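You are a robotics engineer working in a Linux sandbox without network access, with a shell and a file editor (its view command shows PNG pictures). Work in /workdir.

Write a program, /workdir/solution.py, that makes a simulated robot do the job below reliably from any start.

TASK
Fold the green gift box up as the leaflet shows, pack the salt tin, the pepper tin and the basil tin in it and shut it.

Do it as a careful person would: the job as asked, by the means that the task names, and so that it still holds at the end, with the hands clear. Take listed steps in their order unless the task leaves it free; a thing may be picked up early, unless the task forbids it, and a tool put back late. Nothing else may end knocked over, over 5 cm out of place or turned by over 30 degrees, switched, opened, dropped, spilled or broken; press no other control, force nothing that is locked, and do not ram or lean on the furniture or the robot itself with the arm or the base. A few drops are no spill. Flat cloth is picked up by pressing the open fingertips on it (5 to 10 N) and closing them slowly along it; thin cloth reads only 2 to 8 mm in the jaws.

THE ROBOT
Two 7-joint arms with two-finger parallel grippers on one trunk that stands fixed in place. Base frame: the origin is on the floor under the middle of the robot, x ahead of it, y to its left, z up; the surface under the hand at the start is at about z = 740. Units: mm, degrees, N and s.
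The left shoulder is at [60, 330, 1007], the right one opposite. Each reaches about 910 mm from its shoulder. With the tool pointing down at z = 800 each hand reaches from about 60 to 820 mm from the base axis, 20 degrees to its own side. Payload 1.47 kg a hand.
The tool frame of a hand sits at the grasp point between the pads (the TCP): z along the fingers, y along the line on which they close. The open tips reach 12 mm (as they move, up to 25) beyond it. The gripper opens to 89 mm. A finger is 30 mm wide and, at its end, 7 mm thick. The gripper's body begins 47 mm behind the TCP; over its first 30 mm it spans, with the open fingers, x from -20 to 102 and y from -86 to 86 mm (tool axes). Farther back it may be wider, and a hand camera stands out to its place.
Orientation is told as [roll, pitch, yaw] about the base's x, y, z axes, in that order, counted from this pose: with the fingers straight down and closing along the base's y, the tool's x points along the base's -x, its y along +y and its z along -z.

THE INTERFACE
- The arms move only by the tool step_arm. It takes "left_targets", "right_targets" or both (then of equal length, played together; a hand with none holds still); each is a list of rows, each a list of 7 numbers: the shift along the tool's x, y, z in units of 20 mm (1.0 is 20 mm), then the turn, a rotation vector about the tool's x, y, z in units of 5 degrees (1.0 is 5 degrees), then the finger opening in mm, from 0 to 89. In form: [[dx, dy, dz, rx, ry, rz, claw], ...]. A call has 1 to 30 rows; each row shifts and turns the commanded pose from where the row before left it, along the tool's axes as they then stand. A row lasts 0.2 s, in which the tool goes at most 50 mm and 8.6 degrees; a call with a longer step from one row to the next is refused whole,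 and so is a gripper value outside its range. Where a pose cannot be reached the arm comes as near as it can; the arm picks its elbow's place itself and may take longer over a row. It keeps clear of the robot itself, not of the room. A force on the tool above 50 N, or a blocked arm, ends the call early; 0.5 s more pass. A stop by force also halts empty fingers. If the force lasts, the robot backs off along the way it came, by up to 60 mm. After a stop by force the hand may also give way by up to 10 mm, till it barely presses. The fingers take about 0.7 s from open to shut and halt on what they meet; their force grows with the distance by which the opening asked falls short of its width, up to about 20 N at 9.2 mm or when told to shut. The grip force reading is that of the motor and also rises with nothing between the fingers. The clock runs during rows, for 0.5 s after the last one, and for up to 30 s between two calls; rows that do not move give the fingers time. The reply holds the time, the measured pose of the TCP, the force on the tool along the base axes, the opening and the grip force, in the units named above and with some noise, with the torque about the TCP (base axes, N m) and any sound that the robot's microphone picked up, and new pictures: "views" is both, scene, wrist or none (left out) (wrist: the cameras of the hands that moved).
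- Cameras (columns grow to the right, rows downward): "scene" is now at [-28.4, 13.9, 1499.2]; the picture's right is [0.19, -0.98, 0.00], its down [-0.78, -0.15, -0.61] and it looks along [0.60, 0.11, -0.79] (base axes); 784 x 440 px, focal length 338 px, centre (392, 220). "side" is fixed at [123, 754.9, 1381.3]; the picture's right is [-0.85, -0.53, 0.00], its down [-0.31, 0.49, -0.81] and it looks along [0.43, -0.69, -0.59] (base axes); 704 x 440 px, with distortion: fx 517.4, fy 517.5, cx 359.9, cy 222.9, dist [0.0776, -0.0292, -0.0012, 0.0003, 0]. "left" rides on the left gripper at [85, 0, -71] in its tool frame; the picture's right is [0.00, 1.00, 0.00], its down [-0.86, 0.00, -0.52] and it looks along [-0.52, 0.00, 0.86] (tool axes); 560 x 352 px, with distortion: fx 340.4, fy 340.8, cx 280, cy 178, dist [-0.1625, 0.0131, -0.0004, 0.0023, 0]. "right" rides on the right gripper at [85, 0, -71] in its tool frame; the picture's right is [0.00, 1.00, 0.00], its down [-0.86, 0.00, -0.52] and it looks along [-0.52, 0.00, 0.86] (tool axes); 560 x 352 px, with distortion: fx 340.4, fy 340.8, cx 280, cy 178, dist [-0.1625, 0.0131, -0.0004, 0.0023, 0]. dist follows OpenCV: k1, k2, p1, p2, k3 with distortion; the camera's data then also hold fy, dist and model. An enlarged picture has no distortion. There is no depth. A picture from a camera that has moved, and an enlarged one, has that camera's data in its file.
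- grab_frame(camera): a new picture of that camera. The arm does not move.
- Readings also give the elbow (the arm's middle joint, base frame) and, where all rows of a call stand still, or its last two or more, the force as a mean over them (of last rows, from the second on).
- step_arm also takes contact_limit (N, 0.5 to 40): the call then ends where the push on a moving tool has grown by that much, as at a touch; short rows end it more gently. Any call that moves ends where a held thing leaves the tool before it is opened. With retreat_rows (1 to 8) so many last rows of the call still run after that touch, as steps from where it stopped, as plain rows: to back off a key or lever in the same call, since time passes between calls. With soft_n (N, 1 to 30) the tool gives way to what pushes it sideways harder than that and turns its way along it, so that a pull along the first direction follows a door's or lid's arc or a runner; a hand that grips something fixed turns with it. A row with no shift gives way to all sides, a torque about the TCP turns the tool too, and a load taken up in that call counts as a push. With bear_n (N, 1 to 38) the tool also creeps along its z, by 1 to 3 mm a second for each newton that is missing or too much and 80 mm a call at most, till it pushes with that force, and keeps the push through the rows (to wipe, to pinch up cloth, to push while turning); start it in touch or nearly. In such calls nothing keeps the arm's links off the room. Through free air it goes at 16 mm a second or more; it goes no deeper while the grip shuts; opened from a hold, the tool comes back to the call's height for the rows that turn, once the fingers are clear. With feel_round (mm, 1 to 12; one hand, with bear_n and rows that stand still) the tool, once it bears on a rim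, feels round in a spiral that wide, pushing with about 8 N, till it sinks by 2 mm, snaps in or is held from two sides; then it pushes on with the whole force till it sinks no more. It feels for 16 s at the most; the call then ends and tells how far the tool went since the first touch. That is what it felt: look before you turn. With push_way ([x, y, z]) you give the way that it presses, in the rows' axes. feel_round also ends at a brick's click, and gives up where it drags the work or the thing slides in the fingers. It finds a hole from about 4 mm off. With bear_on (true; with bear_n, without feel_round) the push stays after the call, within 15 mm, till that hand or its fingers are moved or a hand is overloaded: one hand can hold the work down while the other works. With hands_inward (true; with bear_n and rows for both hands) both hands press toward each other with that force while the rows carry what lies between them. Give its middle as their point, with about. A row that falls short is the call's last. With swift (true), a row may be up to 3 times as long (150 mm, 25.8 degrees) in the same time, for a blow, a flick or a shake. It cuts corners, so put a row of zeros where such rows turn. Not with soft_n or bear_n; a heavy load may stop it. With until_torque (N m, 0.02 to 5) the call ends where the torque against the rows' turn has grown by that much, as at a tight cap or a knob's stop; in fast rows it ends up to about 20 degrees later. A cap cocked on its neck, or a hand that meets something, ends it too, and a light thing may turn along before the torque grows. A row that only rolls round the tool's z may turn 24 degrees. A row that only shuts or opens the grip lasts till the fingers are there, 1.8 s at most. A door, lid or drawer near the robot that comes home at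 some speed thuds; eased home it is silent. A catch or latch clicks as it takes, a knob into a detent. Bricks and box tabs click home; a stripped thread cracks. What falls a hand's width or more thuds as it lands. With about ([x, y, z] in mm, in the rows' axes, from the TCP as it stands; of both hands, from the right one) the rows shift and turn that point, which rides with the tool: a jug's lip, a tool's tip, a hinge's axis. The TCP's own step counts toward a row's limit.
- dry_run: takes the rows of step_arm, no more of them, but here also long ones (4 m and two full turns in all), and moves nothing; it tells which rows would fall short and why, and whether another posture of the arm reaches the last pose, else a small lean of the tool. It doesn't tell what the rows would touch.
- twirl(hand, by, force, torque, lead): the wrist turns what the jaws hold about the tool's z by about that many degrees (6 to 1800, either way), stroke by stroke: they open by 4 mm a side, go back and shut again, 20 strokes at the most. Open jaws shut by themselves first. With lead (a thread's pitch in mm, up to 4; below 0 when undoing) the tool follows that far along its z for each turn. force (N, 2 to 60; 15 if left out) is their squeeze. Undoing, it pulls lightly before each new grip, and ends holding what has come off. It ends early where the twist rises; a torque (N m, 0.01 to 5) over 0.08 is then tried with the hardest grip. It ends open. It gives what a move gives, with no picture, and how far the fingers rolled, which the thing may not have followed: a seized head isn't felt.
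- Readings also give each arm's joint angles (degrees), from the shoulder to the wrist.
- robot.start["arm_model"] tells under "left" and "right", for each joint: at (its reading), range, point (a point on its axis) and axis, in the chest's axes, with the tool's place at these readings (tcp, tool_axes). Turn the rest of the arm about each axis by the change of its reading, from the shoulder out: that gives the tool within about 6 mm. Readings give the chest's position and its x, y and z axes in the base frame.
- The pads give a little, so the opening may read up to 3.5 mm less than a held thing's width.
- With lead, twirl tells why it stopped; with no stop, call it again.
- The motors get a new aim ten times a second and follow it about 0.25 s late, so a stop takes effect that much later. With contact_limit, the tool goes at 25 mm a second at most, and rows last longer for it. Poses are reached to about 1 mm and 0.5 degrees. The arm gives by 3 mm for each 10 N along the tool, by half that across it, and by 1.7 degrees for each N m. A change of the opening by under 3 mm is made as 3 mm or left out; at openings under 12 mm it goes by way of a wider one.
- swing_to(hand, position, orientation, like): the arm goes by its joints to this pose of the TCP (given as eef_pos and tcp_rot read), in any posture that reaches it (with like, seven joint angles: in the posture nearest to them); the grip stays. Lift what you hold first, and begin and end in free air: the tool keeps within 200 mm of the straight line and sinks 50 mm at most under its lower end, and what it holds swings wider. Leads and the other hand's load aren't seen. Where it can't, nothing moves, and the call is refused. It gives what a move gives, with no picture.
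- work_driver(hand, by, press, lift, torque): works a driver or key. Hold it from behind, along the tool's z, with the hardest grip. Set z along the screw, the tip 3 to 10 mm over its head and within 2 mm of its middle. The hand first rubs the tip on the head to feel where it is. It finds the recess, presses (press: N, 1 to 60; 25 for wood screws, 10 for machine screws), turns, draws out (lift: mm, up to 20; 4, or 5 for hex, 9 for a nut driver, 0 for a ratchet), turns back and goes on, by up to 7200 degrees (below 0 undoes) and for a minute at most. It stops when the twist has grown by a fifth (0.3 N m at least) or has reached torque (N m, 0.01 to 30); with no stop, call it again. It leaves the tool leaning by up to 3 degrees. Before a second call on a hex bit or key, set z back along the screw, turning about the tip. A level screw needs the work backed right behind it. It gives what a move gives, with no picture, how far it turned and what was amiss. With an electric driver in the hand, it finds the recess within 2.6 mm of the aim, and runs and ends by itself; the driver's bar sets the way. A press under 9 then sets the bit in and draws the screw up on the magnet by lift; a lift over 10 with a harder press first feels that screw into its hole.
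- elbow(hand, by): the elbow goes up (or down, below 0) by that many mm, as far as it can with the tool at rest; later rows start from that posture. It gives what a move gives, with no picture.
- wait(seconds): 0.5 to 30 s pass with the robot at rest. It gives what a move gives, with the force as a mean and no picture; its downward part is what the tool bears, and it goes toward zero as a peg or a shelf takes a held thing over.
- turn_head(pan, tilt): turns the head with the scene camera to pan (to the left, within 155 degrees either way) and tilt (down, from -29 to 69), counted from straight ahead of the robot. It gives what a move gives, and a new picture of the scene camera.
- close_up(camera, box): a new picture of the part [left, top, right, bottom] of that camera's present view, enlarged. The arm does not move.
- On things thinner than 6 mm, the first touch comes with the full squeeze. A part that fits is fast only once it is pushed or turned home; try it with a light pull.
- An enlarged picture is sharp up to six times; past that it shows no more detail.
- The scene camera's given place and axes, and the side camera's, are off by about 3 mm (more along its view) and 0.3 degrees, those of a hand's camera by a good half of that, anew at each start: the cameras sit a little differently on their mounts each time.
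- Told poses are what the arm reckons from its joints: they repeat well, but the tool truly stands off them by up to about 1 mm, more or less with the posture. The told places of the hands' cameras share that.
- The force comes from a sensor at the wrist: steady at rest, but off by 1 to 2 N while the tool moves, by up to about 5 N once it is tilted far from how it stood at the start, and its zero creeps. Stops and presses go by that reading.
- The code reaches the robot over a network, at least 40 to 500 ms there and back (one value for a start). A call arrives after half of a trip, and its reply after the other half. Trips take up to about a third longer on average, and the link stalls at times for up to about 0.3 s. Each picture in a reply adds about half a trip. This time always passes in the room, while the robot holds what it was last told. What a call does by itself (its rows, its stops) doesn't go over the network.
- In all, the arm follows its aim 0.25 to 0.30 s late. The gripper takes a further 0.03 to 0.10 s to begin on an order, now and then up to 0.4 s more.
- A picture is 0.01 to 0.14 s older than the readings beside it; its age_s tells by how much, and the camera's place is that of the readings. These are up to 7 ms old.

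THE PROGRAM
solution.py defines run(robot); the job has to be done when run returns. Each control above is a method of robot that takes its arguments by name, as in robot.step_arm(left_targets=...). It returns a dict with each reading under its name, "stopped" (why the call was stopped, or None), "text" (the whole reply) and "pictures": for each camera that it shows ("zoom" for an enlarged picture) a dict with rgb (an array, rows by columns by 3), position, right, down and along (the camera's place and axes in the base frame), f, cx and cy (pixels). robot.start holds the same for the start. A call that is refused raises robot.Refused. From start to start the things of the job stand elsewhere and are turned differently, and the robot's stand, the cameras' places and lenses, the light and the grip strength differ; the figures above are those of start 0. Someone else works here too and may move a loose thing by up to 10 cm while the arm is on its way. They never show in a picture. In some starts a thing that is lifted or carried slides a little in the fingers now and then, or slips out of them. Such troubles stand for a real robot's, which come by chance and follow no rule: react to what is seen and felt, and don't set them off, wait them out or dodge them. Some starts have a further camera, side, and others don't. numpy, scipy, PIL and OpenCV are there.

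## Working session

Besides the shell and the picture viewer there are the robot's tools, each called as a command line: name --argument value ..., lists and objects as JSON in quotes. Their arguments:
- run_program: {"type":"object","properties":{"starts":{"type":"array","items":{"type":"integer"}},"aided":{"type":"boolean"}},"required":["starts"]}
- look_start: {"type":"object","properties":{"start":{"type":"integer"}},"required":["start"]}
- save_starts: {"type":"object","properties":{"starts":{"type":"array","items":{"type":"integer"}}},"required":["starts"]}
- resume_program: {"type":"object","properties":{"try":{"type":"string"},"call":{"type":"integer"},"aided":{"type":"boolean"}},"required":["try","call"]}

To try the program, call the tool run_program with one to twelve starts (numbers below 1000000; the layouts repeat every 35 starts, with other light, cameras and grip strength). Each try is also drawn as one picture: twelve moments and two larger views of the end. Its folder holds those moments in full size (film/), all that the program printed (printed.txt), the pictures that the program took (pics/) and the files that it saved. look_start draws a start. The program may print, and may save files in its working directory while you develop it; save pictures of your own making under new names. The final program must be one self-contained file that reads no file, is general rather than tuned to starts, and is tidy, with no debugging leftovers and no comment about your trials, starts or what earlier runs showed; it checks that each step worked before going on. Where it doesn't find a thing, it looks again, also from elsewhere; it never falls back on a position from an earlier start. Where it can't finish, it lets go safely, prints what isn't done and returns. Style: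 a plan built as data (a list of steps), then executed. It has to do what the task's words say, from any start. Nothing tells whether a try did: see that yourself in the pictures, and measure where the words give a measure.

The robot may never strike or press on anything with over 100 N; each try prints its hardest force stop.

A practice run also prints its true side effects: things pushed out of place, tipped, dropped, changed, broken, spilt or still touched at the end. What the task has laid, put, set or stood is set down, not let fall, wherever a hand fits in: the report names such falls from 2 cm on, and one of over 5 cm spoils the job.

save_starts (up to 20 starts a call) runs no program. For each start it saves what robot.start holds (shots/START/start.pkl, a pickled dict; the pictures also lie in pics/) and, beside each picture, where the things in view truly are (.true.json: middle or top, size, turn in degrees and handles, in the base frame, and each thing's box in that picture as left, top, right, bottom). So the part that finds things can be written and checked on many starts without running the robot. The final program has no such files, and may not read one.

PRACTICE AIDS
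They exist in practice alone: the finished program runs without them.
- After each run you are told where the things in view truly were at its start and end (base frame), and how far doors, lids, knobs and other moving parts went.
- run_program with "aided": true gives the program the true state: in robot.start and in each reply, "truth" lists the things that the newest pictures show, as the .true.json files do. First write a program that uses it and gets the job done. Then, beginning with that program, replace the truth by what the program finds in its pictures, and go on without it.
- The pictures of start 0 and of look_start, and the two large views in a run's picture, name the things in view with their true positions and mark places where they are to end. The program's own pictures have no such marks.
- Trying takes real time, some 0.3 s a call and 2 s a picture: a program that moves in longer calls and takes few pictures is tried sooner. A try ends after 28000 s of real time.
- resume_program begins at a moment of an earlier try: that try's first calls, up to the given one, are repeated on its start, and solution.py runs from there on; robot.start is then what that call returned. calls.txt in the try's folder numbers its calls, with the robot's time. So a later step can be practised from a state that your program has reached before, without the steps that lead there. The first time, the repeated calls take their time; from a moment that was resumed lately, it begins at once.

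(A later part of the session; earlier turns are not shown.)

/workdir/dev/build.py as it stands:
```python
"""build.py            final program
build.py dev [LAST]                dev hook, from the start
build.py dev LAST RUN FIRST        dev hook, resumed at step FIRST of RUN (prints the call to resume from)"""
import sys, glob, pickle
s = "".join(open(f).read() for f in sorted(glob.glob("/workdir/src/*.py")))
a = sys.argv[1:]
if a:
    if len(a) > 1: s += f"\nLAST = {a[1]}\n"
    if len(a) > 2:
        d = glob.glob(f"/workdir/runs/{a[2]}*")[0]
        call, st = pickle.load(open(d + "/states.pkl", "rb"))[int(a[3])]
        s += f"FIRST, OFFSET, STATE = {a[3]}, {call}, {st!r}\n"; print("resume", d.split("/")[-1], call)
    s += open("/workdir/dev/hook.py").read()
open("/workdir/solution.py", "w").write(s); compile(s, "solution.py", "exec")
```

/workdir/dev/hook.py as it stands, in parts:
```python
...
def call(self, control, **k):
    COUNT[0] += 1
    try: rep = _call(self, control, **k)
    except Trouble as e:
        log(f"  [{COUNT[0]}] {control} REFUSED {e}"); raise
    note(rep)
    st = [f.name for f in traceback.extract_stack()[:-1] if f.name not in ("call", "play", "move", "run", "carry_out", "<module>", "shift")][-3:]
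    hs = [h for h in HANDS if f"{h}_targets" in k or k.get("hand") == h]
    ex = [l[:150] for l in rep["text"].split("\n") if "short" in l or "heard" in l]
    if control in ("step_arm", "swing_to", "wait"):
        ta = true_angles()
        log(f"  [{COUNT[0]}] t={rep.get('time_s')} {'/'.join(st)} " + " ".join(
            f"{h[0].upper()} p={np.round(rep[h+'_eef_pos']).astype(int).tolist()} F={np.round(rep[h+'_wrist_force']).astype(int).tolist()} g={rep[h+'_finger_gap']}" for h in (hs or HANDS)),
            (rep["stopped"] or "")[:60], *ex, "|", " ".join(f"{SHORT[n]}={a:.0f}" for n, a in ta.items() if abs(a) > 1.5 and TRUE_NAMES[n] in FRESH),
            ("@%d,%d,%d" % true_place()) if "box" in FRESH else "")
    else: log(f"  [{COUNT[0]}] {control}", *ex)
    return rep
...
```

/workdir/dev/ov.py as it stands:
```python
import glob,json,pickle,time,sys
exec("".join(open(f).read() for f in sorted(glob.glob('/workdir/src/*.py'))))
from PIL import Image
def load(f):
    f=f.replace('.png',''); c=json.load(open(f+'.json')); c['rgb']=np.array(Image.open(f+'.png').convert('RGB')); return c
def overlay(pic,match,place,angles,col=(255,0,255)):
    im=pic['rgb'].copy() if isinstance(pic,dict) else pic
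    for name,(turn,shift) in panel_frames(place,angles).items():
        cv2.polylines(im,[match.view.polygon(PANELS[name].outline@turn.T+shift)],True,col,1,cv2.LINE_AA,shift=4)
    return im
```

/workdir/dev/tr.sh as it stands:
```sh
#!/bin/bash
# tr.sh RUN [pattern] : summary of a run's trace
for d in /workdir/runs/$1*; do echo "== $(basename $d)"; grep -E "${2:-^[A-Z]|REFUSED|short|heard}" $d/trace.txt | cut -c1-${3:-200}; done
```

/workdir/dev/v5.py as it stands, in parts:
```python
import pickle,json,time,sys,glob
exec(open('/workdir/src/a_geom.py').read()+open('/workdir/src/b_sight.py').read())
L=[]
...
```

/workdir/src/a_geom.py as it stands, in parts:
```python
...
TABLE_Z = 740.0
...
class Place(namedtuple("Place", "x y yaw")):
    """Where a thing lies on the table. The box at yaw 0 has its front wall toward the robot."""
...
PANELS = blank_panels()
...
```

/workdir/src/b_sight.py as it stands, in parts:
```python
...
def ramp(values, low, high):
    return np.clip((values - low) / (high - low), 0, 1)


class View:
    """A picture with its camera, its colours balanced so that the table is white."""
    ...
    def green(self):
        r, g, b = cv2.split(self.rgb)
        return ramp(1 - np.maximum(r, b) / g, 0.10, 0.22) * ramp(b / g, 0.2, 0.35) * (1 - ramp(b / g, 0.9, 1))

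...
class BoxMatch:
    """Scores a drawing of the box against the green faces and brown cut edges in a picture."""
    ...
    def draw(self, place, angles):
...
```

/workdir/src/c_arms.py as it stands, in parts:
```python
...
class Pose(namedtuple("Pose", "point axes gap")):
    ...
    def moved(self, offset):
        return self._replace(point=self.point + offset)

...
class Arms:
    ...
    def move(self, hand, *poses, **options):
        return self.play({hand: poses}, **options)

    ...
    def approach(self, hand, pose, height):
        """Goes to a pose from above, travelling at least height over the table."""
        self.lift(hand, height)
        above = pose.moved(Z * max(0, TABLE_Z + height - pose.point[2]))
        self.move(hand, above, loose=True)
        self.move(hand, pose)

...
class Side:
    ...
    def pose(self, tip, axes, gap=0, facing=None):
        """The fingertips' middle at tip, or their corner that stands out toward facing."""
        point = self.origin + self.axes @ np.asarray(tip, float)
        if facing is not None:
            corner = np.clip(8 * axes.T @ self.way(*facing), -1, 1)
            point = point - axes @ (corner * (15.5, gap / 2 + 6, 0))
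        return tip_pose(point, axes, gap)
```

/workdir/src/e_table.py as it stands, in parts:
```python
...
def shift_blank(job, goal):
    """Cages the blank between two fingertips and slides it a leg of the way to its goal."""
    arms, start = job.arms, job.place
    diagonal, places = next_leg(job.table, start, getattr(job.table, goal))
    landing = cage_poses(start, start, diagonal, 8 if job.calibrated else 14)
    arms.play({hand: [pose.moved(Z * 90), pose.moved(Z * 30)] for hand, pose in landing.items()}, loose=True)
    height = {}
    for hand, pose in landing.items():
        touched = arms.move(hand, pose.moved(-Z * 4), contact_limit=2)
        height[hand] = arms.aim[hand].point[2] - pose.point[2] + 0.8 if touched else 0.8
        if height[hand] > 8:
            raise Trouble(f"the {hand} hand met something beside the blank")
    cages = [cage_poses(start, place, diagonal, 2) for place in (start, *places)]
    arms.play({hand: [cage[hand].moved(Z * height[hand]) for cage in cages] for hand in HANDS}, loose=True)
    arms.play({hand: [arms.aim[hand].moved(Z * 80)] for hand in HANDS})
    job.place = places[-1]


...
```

View /tmp/m.png

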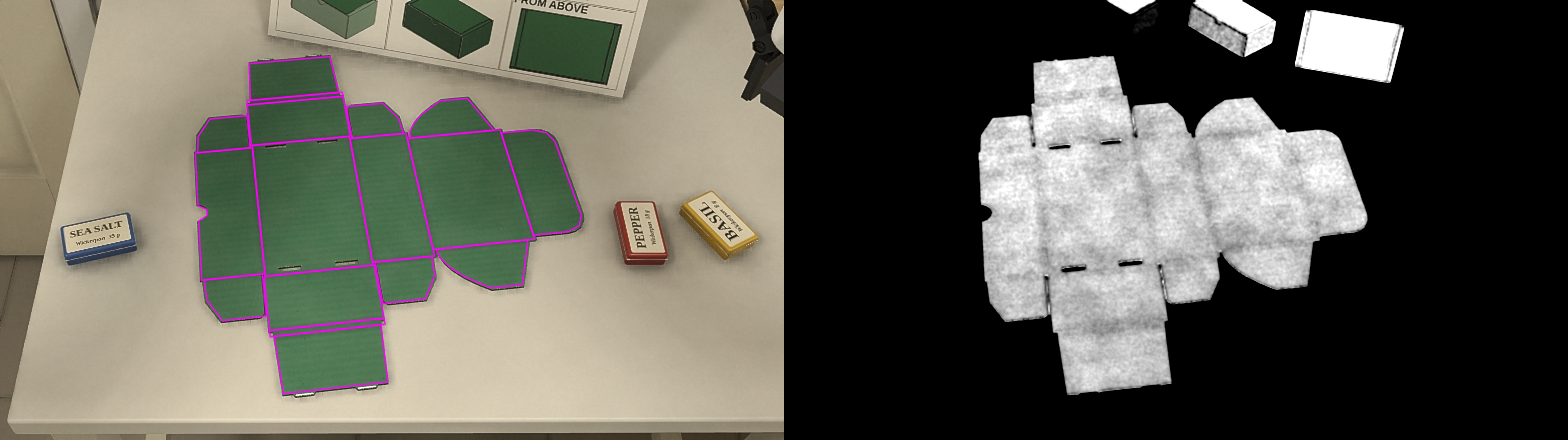

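```bash
cd /workdir && cat > /tmp/t.py <<'EOF'
exec(open('/workdir/dev/ov.py').read())
L=pickle.load(open('dev/layouts.pkl','rb')); A=dict.fromkeys(PANELS,0.)
for s in range(20):
    S=pickle.load(open(f'shots/{s}/start.pkl','rb')); o=[]
    for c in ('scene','left','right'):
        v=View(S['pictures'][c]); m=BoxMatch(v); mask=cv2.erode((m.draw(Place(*L[s][1]),A)==1).astype(np.uint8),np.ones((9,9)))>0
        px=v.rgb[mask]; px=px[(px[:,1]>.15)&(px[:,0]/px[:,1]<.9)]
        if len(px)>300: o.append((np.round(np.percentile(px[:,0]/px[:,1],(50,90)),2).tolist(),np.round(np.percentile(px[:,2]/px[:,1],(50,90)),2).tolist()))
    print(s,o)
EOF
python3 /tmp/t.py
```

```text
0 [([0.66, 0.68], [0.78, 0.79]), ([0.66, 0.67], [0.8, 0.81]), ([0.65, 0.67], [0.81, 0.83])]
1 [([0.65, 0.67], [0.78, 0.79]), ([0.65, 0.67], [0.8, 0.81]), ([0.65, 0.67], [0.81, 0.83])]
2 [([0.66, 0.68], [0.76, 0.78]), ([0.65, 0.67], [0.8, 0.82]), ([0.65, 0.67], [0.8, 0.81])]
3 [([0.65, 0.67], [0.78, 0.8]), ([0.65, 0.67], [0.8, 0.82]), ([0.65, 0.67], [0.8, 0.82])]
4 [([0.66, 0.68], [0.77, 0.79]), ([0.65, 0.67], [0.8, 0.82]), ([0.65, 0.67], [0.82, 0.83])]
5 [([0.68, 0.7], [0.77, 0.79]), ([0.66, 0.69], [0.79, 0.81]), ([0.64, 0.67], [0.82, 0.84])]
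6 [([0.66, 0.68], [0.77, 0.79]), ([0.65, 0.67], [0.81, 0.83]), ([0.65, 0.67], [0.81, 0.82])]
7 [([0.65, 0.67], [0.77, 0.79]), ([0.65, 0.67], [0.81, 0.82]), ([0.65, 0.67], [0.83, 0.84])]
8 [([0.66, 0.69], [0.77, 0.79]), ([0.65, 0.67], [0.81, 0.82]), ([0.65, 0.67], [0.81, 0.82])]
9 [([0.67, 0.69], [0.76, 0.77]), ([0.65, 0.68], [0.79, 0.81]), ([0.65, 0.68], [0.8, 0.82])]
10 [([0.66, 0.69], [0.77, 0.79]), ([0.65, 0.67], [0.81, 0.82]), ([0.65, 0.67], [0.8, 0.82])]
11 [([0.66, 0.68], [0.77, 0.78]), ([0.66, 0.68], [0.81, 0.82]), ([0.65, 0.67], [0.81, 0.82])]
12 [([0.66, 0.68], [0.78, 0.79]), ([0.65, 0.67], [0.81, 0.83]), ([0.65, 0.67], [0.81, 0.82])]
13 [([0.66, 0.68], [0.77, 0.79]), ([0.65, 0.67], [0.8, 0.81]), ([0.65, 0.67], [0.83, 0.84])]
14 [([0.66, 0.68], [0.77, 0.79]), ([0.65, 0.67], [0.8, 0.82]), ([0.64, 0.66], [0.82, 0.83])]
15 [([0.66, 0.68], [0.77, 0.78]), ([0.65, 0.67], [0.8, 0.81]), ([0.65, 0.67], [0.8, 0.82])]
16 [([0.68, 0.7], [0.76, 0.78]), ([0.66, 0.68], [0.79, 0.81]), ([0.65, 0.68], [0.8, 0.83])]
17 [([0.65, 0.67], [0.79, 0.8]), ([0.64, 0.66], [0.84, 0.86]), ([0.65, 0.67], [0.81, 0.82])]
18 [([0.65, 0.67], [0.77, 0.79]), ([0.65, 0.67], [0.79, 0.81]), ([0.64, 0.66], [0.81, 0.83])]
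19 [([0.66, 0.69], [0.75, 0.77]), ([0.65, 0.67], [0.8, 0.82]), ([0.66, 0.68], [0.8, 0.81])]
```

```bash
cd /workdir && cat > dev/sub.py <<'EOF'
def sub(p,a,b,n=1):
    p='/workdir/src/'+p if '/' not in p else p
    s=open(p).read(); assert a in s,(p,a); open(p,'w').write(s.replace(a,b) if n==0 else s.replace(a,b,n))
def between(p,a,b,new):
    p='/workdir/src/'+p; s=open(p).read(); i=s.index(a); j=s.index(b,i) if b else len(s); open(p,'w').write(s[:i]+new+s[j:])
EOF
python3 - <<'EOF'
exec(open('/workdir/dev/sub.py').read())
sub('b_sight.py','return ramp(1 - np.maximum(r, b) / g, 0.10, 0.22) * ramp(b / g, 0.2, 0.35) * (1 - ramp(b / g, 0.9, 1))','return ramp(1 - r / g, 0.07, 0.22) * ramp(b / g, 0.2, 0.35) * (1 - ramp(b / g, 0.97, 1.05))')
EOF
python3 dev/build.py dev 6
```

```text
(no output)
```

run_program --starts '[2]' --aided true

```text
start 2: the program ran to its end; ended at 136 s after 86 calls; force stops 0; side effects: none; picture: runs/061_start2/film.png
truly, at the start (base frame, mm): green gift box middle [588.0, 30.0, 741.0], turned -173.0 degrees; salt tin middle [536.0, 240.0, 749.0], turned -74.0 degrees; green gift box inside top [589.0, 26.0, 743.0], turned -173.0 degrees; pepper tin middle [542.0, -304.0, 749.0], turned 0.0 degrees; basil tin middle [553.0, -385.0, 749.0], turned 28.0 degrees; green gift box right lid wing middle [509.0, -151.0, 741.0], turned to 0.0 degrees (shut 90.0, open 0.0); green gift box right front ear middle [470.0, 100.0, 741.0], turned to -0.0 degrees (shut 90.0, open 0.0); green gift box right back ear middle [490.0, -67.0, 741.0], turned to 0.0 degrees (shut 90.0, open 0.0); green gift box right outer wall middle [469.0, 15.0, 741.0], turned to -0.0 degrees (shut 90.0, open 0.0); green gift box right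 wall top middle [434.0, 11.0, 741.0], turned to 0.0 degrees (shut 90.0, open 0.0); green gift box front wall middle [578.0, 114.0, 741.0], turned to 0.0 degrees (shut 90.0, open 0.0); green gift box right inner wall middle [400.0, 7.0, 741.0], turned to 0.0 degrees (shut 90.0, open 0.0); green gift box lid middle [609.0, -139.0, 741.0], turned to -0.0 degrees (shut 90.0, open 0.0); green gift box tuck flap middle [619.0, -218.0, 741.0], turned to -0.0 degrees (shut 90.0, open 0.0); green gift box back wall middle [599.0, -55.0, 741.0], turned to -0.0 degrees (shut 90.0, open 0.0); green gift box left front ear middle [686.0, 126.0, 741.0], turned to -0.0 degrees (shut 90.0, open 0.0)
truly, at the end (base frame, mm): green gift box middle [485.0, -50.0, 742.0], turned -95.0 degrees; salt tin middle [536.0, 240.0, 749.0], turned -74.0 degrees; green gift box inside top [489.0, -51.0, 743.0], turned -95.0 degrees; pepper tin middle [463.0, -332.0, 749.0], turned 0.0 degrees; basil tin middle [553.0, -385.0, 749.0], turned 28.0 degrees; green gift box right inner wall middle [467.0, -239.0, 742.0], turned to 0.0 degrees (shut 90.0, open 0.0); green gift box right wall top middle [470.0, -204.0, 742.0], turned to 0.0 degrees (shut 90.0, open 0.0); green gift box right outer wall middle [473.0, -170.0, 742.0], turned to 0.0 degrees (shut 90.0, open 0.0); green gift box right front ear middle [391.0, -151.0, 742.0], turned to 0.0 degrees (shut 90.0, open 0.0); green gift box right back ear middle [558.0, -166.0, 742.0], turned to -0.0 degrees (shut 90.0, open 0.0); green gift box left inner wall middle [502.0, 138.0, 742.0], turned to 0.0 degrees (shut 90.0, open 0.0); green gift box left wall top middle [499.0, 104.0, 742.0], turned to 0.1 degrees (shut 90.0, open 0.0); green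 gift box right lid wing middle [644.0, -166.0, 742.0], turned to 0.0 degrees (shut 90.0, open 0.0); green gift box left front ear middle [411.0, 66.0, 742.0], turned to -0.0 degrees (shut 90.0, open 0.0); green gift box left outer wall middle [496.0, 69.0, 742.0], turned to 0.0 degrees (shut 90.0, open 0.0); green gift box front wall middle [400.0, -42.0, 742.0], turned to 0.0 degrees (shut 90.0, open 0.0)
truly, parts that move: green gift box right lid wing turns from 90 (shut) to 0 (open) degrees: 0 at the start, 0 to 0 on the way, 0 at the end; green gift box right front ear turns from 90 (shut) to 0 (open) degrees: -0 at the start, -0 to -0 on the way, 0 at the end; green gift box right back ear turns from 90 (shut) to 0 (open) degrees: 0 at the start, 0 to 0.1 on the way, -0 at the end; green gift box right outer wall turns from 90 (shut) to 0 (open) degrees: -0 at the start, -0 to -0 on the way, 0 at the end; green gift box right wall top turns from 90 (shut) to 0 (open) degrees: 0 at the start, 0 to 0 on the way, 0 at the end; green gift box front wall turns from 90 (shut) to 0 (open) degrees: 0 at the start, -0.1 to 0 on the way, 0 at the end; green gift box right inner wall turns from 90 (shut) to 0 (open) degrees: 0 at the start, 0 to 0 on the way, 0 at the end; green gift box lid turns from 90 (shut) to 0 (open) degrees: -0 at the start, -0 to -0 on the way, 0 at the end
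Not done: 2 turn the blank square
```

```bash
cd /workdir && dev/tr.sh 061
```

```text
== 061_start2
STEP 0 find the blank and the tins (call 0) table=None
LOOK [7] [588.2, 29.1, -82.8] err=[0.2, -0.9, 0.2]  0.3s
TIN salt [535.0, 241.0, 107.0] err=[-1.0, 1.0, 1.0]
TIN pepper [542.5, -306.5, -1.0] err=[0.5, -2.5, -1.0]
TIN basil [554.0, -387.5, 28.0] err=[1.0, -2.5, 0.0]
STEP 1 move tins out of the way (call 11) table=[337.0, 300.0, -502.0]
TIN pepper [544.5, -305.5, -1.0] err=[2.5, -1.5, -1.0]
LOOK [31] [588.5, 29.1, -82.8] err=[0.5, -0.9, 0.2]  0.2s
TIN salt [535.0, 241.0, 107.0] err=[-1.0, 1.0, 1.0]
TIN pepper [463.5, -335.5, 0.0] err=[0.5, -3.5, 0.0]
TIN basil [552.5, -388.0, 28.0] err=[-0.5, -3.0, 0.0]
STEP 2 turn the blank square (call 35) table=[337.0, 300.0, -502.0]
LOOK [50] [521.5, 2.5, -48.0] err=[0.5, -0.5, 0.0]  1.0s
LOOK [62] [482.8, -25.5, -26.9] err=[-1.1, -1.5, 0.1]  0.4s
LOOK [74] [483.9, -48.0, -10.4] err=[-0.1, -1.0, 0.6]  0.3s
LOOK [86] [484.5, -51.7, -5.2] err=[-0.5, -1.7, -0.2]  0.3s
FAILED
```

```bash
cd /workdir && sed -n '/STEP 2/,$p' runs/061_start2/trace.txt | cut -c1-190 | grep -v rest | head -36; sed -n '/STEP 1/,/STEP 2/p' runs/061_start2/trace.txt | cut -c1-130 | head -20
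```

```text
STEP 2 turn the blank square (call 35) table=[337.0, 300.0, -502.0]
  [36] t=42.9 _run_module_as_main/_run_code/shift_blank L p=[737, 134, 796] F=[0, 0, 0] g=0.0 R p=[441, -77, 794] F=[0, 0, 0] g=0.0  |  @588,30,-83
  [37] t=45.2 _run_module_as_main/_run_code/shift_blank L p=[736, 134, 765] F=[0, 0, 0] g=0.0 stopped in row 1 (left hand): the force on the tool changed  |  @588,30,-83
  [38] t=47.4 _run_module_as_main/_run_code/shift_blank R p=[442, -77, 765] F=[0, 0, 0] g=0.0 stopped in row 1 (right hand): the force on the tool changed |  @588,30,-83
  [39] t=55.0 _run_module_as_main/_run_code/shift_blank L p=[433, 112, 764] F=[0, 0, 0] g=0.0 R p=[548, -204, 768] F=[-2, 0, 6] g=0.0  |  @517,3,-49
  [40] t=56.7 _run_module_as_main/_run_code/shift_blank L p=[418, 104, 765] F=[0, 0, 0] g=0.0 R p=[556, -204, 767] F=[-3, -1, 6] g=0.0  |  @521,3,-48
  [41] t=57.9 _run_module_as_main/_run_code/shift_blank L p=[417, 103, 845] F=[0, 0, 0] g=0.0 R p=[556, -203, 845] F=[0, 0, 0] g=0.0  |  @521,3,-48
  [48] close_up
  [49] close_up
  [50] close_up
LOOK [50] [521.5, 2.5, -48.0] err=[0.5, -0.5, 0.0]  1.0s
  [51] t=71.6 _run_module_as_main/_run_code/shift_blank L p=[590, 173, 795] F=[0, 0, 1] g=0.0 R p=[461, -168, 794] F=[0, 0, 0] g=0.0  |  @521,3,-48
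  [52] t=73.9 _run_module_as_main/_run_code/shift_blank L p=[590, 173, 764] F=[0, 0, 1] g=0.0 stopped in row 1 (left hand): the force on the tool changed  |  @521,3,-48
  [53] t=76.2 _run_module_as_main/_run_code/shift_blank R p=[461, -169, 765] F=[0, 0, 1] g=0.0 stopped in row 1 (right hand): the force on the tool changed |  @521,3,-48
  [54] t=80.3 _run_module_as_main/_run_code/shift_blank L p=[418, 104, 767] F=[2, 2, 8] g=0.0 R p=[557, -204, 765] F=[0, 0, 0] g=0.0  |  @484,-24,-27
  [55] t=82.2 _run_module_as_main/_run_code/shift_blank L p=[418, 104, 845] F=[0, 0, 0] g=0.0 R p=[557, -204, 845] F=[0, 0, 0] g=0.0  |  @484,-24,-27
  [62] close_up
LOOK [62] [482.8, -25.5, -26.9] err=[-1.1, -1.5, 0.1]  0.4s
  [63] t=96.2 _run_module_as_main/_run_code/shift_blank L p=[490, 156, 796] F=[0, 0, 0] g=0.0 R p=[485, -210, 794] F=[0, 0, 0] g=0.0  |  @484,-24,-27
  [64] t=98.5 _run_module_as_main/_run_code/shift_blank L p=[490, 156, 764] F=[0, 0, 1] g=0.0 stopped in row 1 (left hand): the force on the tool changed  |  @484,-24,-27
  [65] t=100.8 _run_module_as_main/_run_code/shift_blank R p=[486, -210, 765] F=[0, -1, 1] g=0.0 stopped in row 1 (right hand): the force on the tool changed |  @484,-24,-27
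  [66] t=103.6 _run_module_as_main/_run_code/shift_blank L p=[418, 103, 767] F=[2, 2, 6] g=0.0 R p=[555, -204, 767] F=[-3, 0, 6] g=0.0  |  @485,-47,-11
  [67] t=104.8 _run_module_as_main/_run_code/shift_blank L p=[417, 103, 845] F=[0, 0, 0] g=0.0 R p=[555, -204, 845] F=[0, 0, 0] g=0.0  |  @484,-47,-11
  [74] close_up
LOOK [74] [483.9, -48.0, -10.4] err=[-0.1, -1.0, 0.6]  0.3s
  [75] t=117.0 _run_module_as_main/_run_code/shift_blank L p=[436, 129, 795] F=[0, 0, 0] g=0.0 R p=[536, -226, 794] F=[0, 0, 0] g=0.0  |  @484,-47,-11
  [76] t=119.3 _run_module_as_main/_run_code/shift_blank L p=[436, 130, 764] F=[0, 0, 1] g=0.0 stopped in row 1 (left hand): the force on the tool changed  |  @484,-47,-11
  [77] t=121.6 _run_module_as_main/_run_code/shift_blank R p=[536, -226, 764] F=[0, -1, 2] g=0.0 stopped in row 1 (right hand): the force on the tool changed |  @484,-47,-11
  [78] t=123.2 _run_module_as_main/_run_code/shift_blank L p=[418, 103, 767] F=[2, 1, 4] g=0.0 R p=[556, -204, 767] F=[-3, -1, 6] g=0.0  |  @485,-50,-5
  [79] t=124.3 _run_module_as_main/_run_code/shift_blank L p=[418, 104, 845] F=[0, 0, 0] g=0.0 R p=[556, -205, 844] F=[-1, 0, 0] g=0.0  |  @485,-50,-5
  [86] close_up
LOOK [86] [484.5, -51.7, -5.2] err=[-0.5, -1.7, -0.2]  0.3s
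FAILED
STEP 1 move tins out of the way (call 11) table=[337.0, 300.0, -502.0]
  [12] t=13.6 park_tin/pick_tin/approach R p=[543, -307, 939] F=[0, 0, 0] g=60.0  |  @588,30,-83
  [13] t=14.8 park_tin/pick_tin/approach R p=[542, -306, 866] F=[0, 0, 0] g=60.0  |  @588,30,-83
  [14] t=16.0 pick_tin/hand_view/wait L p=[440, 340, 1020] F=[0, 0, 0] g=88.7 R p=[542, -306, 867] F=[0, 0, 0] g=60.0  |  @588,30,
  [15] grab_frame
TIN pepper [544.5, -305.5, -1.0] err=[2.5, -1.5, -1.0]
  [16] t=17.6 pick_tin/take/approach R p=[545, -305, 797] F=[0, 0, 0] g=60.0  |  @588,30,-83
  [17] t=18.5 pick_tin/take/approach R p=[544, -306, 797] F=[0, 0, 0] g=60.0  |  @588,30,-83
  [18] t=20.4 pick_tin/take/slide_on R p=[544, -305, 767] F=[0, 0, 0] g=60.0  |  @588,30,-83
  [19] t=21.9 take/slide_on/grip R p=[545, -305, 767] F=[0, 0, 0] g=40.1  |  @588,30,-83
  [20] t=23.1 take/slide_on/wait L p=[440, 340, 1020] F=[0, 0, 0] g=88.7 R p=[545, -305, 767] F=[0, 0, 1] g=40.1  |  @588,30,-83
  [21] t=24.4 make_room/park_tin/pick_tin R p=[544, -305, 802] F=[0, 0, 0] g=40.1  |  @588,30,-83
  [22] t=26.0 _run_code/make_room/park_tin R p=[466, -334, 802] F=[0, 0, 0] g=40.1  |  @588,30,-83
  [23] t=26.9 make_room/park_tin/set_down R p=[466, -333, 787] F=[0, 0, 0] g=40.1  |  @588,30,-83
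  [24] t=28.8 make_room/park_tin/set_down R p=[466, -333, 767] F=[0, 0, 0] g=40.1 stopped in row 1 (right hand): the force on the 
  [25] t=30.3 park_tin/set_down/grip R p=[466, -333, 767] F=[0, 0, 0] g=60.0  |  @588,30,-83
  [26] t=31.6 make_room/park_tin/set_down R p=[466, -334, 791] F=[0, 0, 0] g=60.0  |  @588,30,-83
  [27] t=32.8 make_room/park_tin/lift R p=[466, -333, 860] F=[0, 0, 0] g=60.0  |  @588,30,-83
  [28] t=34.3 _run_code/rest/lift R p=[466, -334, 1020] F=[0, 0, 0] g=60.0  |  @588,30,-83
  [29] t=36.4 _run_module_as_main/_run_code/rest R p=[440, -341, 1020] F=[-1, 0, 0] g=60.0  |  @588,30,-83
```

```bash
cd /workdir && python3 - <<'EOF'
exec(open('/workdir/dev/sub.py').read())
sub('e_table.py','arms.aim[hand].point[2] - pose.point[2] + 0.8 if touched else 0.8','arms.aim[hand].point[2] - pose.point[2] - 0.8 if touched else 0')
sub('c_arms.py','''        above = pose.moved(Z * max(0, TABLE_Z + height - pose.point[2]))
        self.move(hand, above, loose=True)
''','''        if pose.point[2] < TABLE_Z + height:
            self.move(hand, pose.moved(Z * (TABLE_Z + height - pose.point[2])), loose=True)
''')
sub('dev/hook.py','"<module>", "shift")][-3:]','"<module>", "shift", "_run_code", "_run_module_as_main")][-2:]')
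EOF
python3 dev/build.py dev 6 061 2
```

```text
resume 061_start2 35
```

resume_program --try "061_start2" --call 35 --aided true

```text
start 2: the program did not end by itself; ended at 28657 s after 31000 calls; force stops 0; side effects: none; picture: runs/062_start2/film.png
truly, at the start (base frame, mm): green gift box middle [588.0, 30.0, 741.0], turned -173.0 degrees; salt tin middle [536.0, 240.0, 749.0], turned -74.0 degrees; green gift box inside top [589.0, 26.0, 743.0], turned -173.0 degrees; pepper tin middle [542.0, -304.0, 749.0], turned 0.0 degrees; basil tin middle [553.0, -385.0, 749.0], turned 28.0 degrees; green gift box right lid wing middle [509.0, -151.0, 741.0], turned to 0.0 degrees (shut 90.0, open 0.0); green gift box right front ear middle [470.0, 100.0, 741.0], turned to -0.0 degrees (shut 90.0, open 0.0); green gift box right back ear middle [490.0, -67.0, 741.0], turned to 0.0 degrees (shut 90.0, open 0.0); green gift box right outer wall middle [469.0, 15.0, 741.0], turned to -0.0 degrees (shut 90.0, open 0.0); green gift box right wall top middle [434.0, 11.0, 741.0], turned to 0.0 degrees (shut 90.0, open 0.0); green gift box front wall middle [578.0, 114.0, 741.0], turned to 0.0 degrees (shut 90.0, open 0.0); green gift box right inner wall middle [400.0, 7.0, 741.0], turned to 0.0 degrees (shut 90.0, open 0.0); green gift box lid middle [609.0, -139.0, 741.0], turned to -0.0 degrees (shut 90.0, open 0.0); green gift box tuck flap middle [619.0, -218.0, 741.0], turned to -0.0 degrees (shut 90.0, open 0.0); green gift box back wall middle [599.0, -55.0, 741.0], turned to -0.0 degrees (shut 90.0, open 0.0); green gift box left front ear middle [686.0, 126.0, 741.0], turned to -0.0 degrees (shut 90.0, open 0.0)
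truly, at the end (base frame, mm): green gift box middle [472.0, -50.0, 742.0], turned -92.0 degrees; salt tin middle [536.0, 240.0, 749.0], turned -74.0 degrees; green gift box inside top [476.0, -50.0, 743.0], turned -92.0 degrees; pepper tin middle [463.0, -332.0, 749.0], turned 0.0 degrees; basil tin middle [553.0, -385.0, 749.0], turned 28.0 degrees; green gift box back wall middle [558.0, -53.0, 742.0], turned to -0.0 degrees (shut 90.0, open 0.0); green gift box right back ear middle [552.0, -162.0, 742.0], turned to 1.1 degrees (shut 90.0, open 0.0); green gift box right outer wall middle [468.0, -170.0, 742.0], turned to -0.0 degrees (shut 90.0, open 0.0); green gift box right wall top middle [466.0, -205.0, 742.0], turned to 0.0 degrees (shut 90.0, open 0.0); green gift box front wall middle [387.0, -47.0, 742.0], turned to -0.0 degrees (shut 90.0, open 0.0); green gift box right front ear middle [384.0, -156.0, 742.0], turned to 0.0 degrees (shut 90.0, open 0.0); green gift box lid middle [641.0, -56.0, 742.0], turned to -0.0 degrees (shut 90.0, open 0.0); green gift box right lid wing middle [638.0, -156.0, 742.0], turned to 0.0 degrees (shut 90.0, open 0.0); green gift box right inner wall middle [465.0, -239.0, 742.0], turned to 0.0 degrees (shut 90.0, open 0.0); green gift box left back ear middle [560.0, 56.0, 742.0], turned to 0.0 degrees (shut 90.0, open 0.0); green gift box left outer wall middle [476.0, 70.0, 742.0], turned to -0.1 degrees (shut 90.0, open 0.0)
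truly, parts that move: green gift box right lid wing turns from 90 (shut) to 0 (open) degrees: 0 at the start, 0 to 0 on the way, 0 at the end; green gift box right front ear turns from 90 (shut) to 0 (open) degrees: -0 at the start, -0 to -0 on the way, 0 at the end; green gift box right back ear turns from 90 (shut) to 0 (open) degrees: 0 at the start, 0 to 1.1 on the way, 1.1 at the end; green gift box right outer wall turns from 90 (shut) to 0 (open) degrees: -0 at the start, -0 to -0 on the way, -0 at the end; green gift box right wall top turns from 90 (shut) to 0 (open) degrees: 0 at the start, 0 to 0 on the way, 0 at the end; green gift box front wall turns from 90 (shut) to 0 (open) degrees: 0 at the start, 0 to 0 on the way, -0 at the end; green gift box right inner wall turns from 90 (shut) to 0 (open) degrees: 0 at the start, 0 to 0 on the way, 0 at the end; green gift box lid turns from 90 (shut) to 0 (open) degrees: -0 at the start, -0 to -0 on the way, -0 at the end
```

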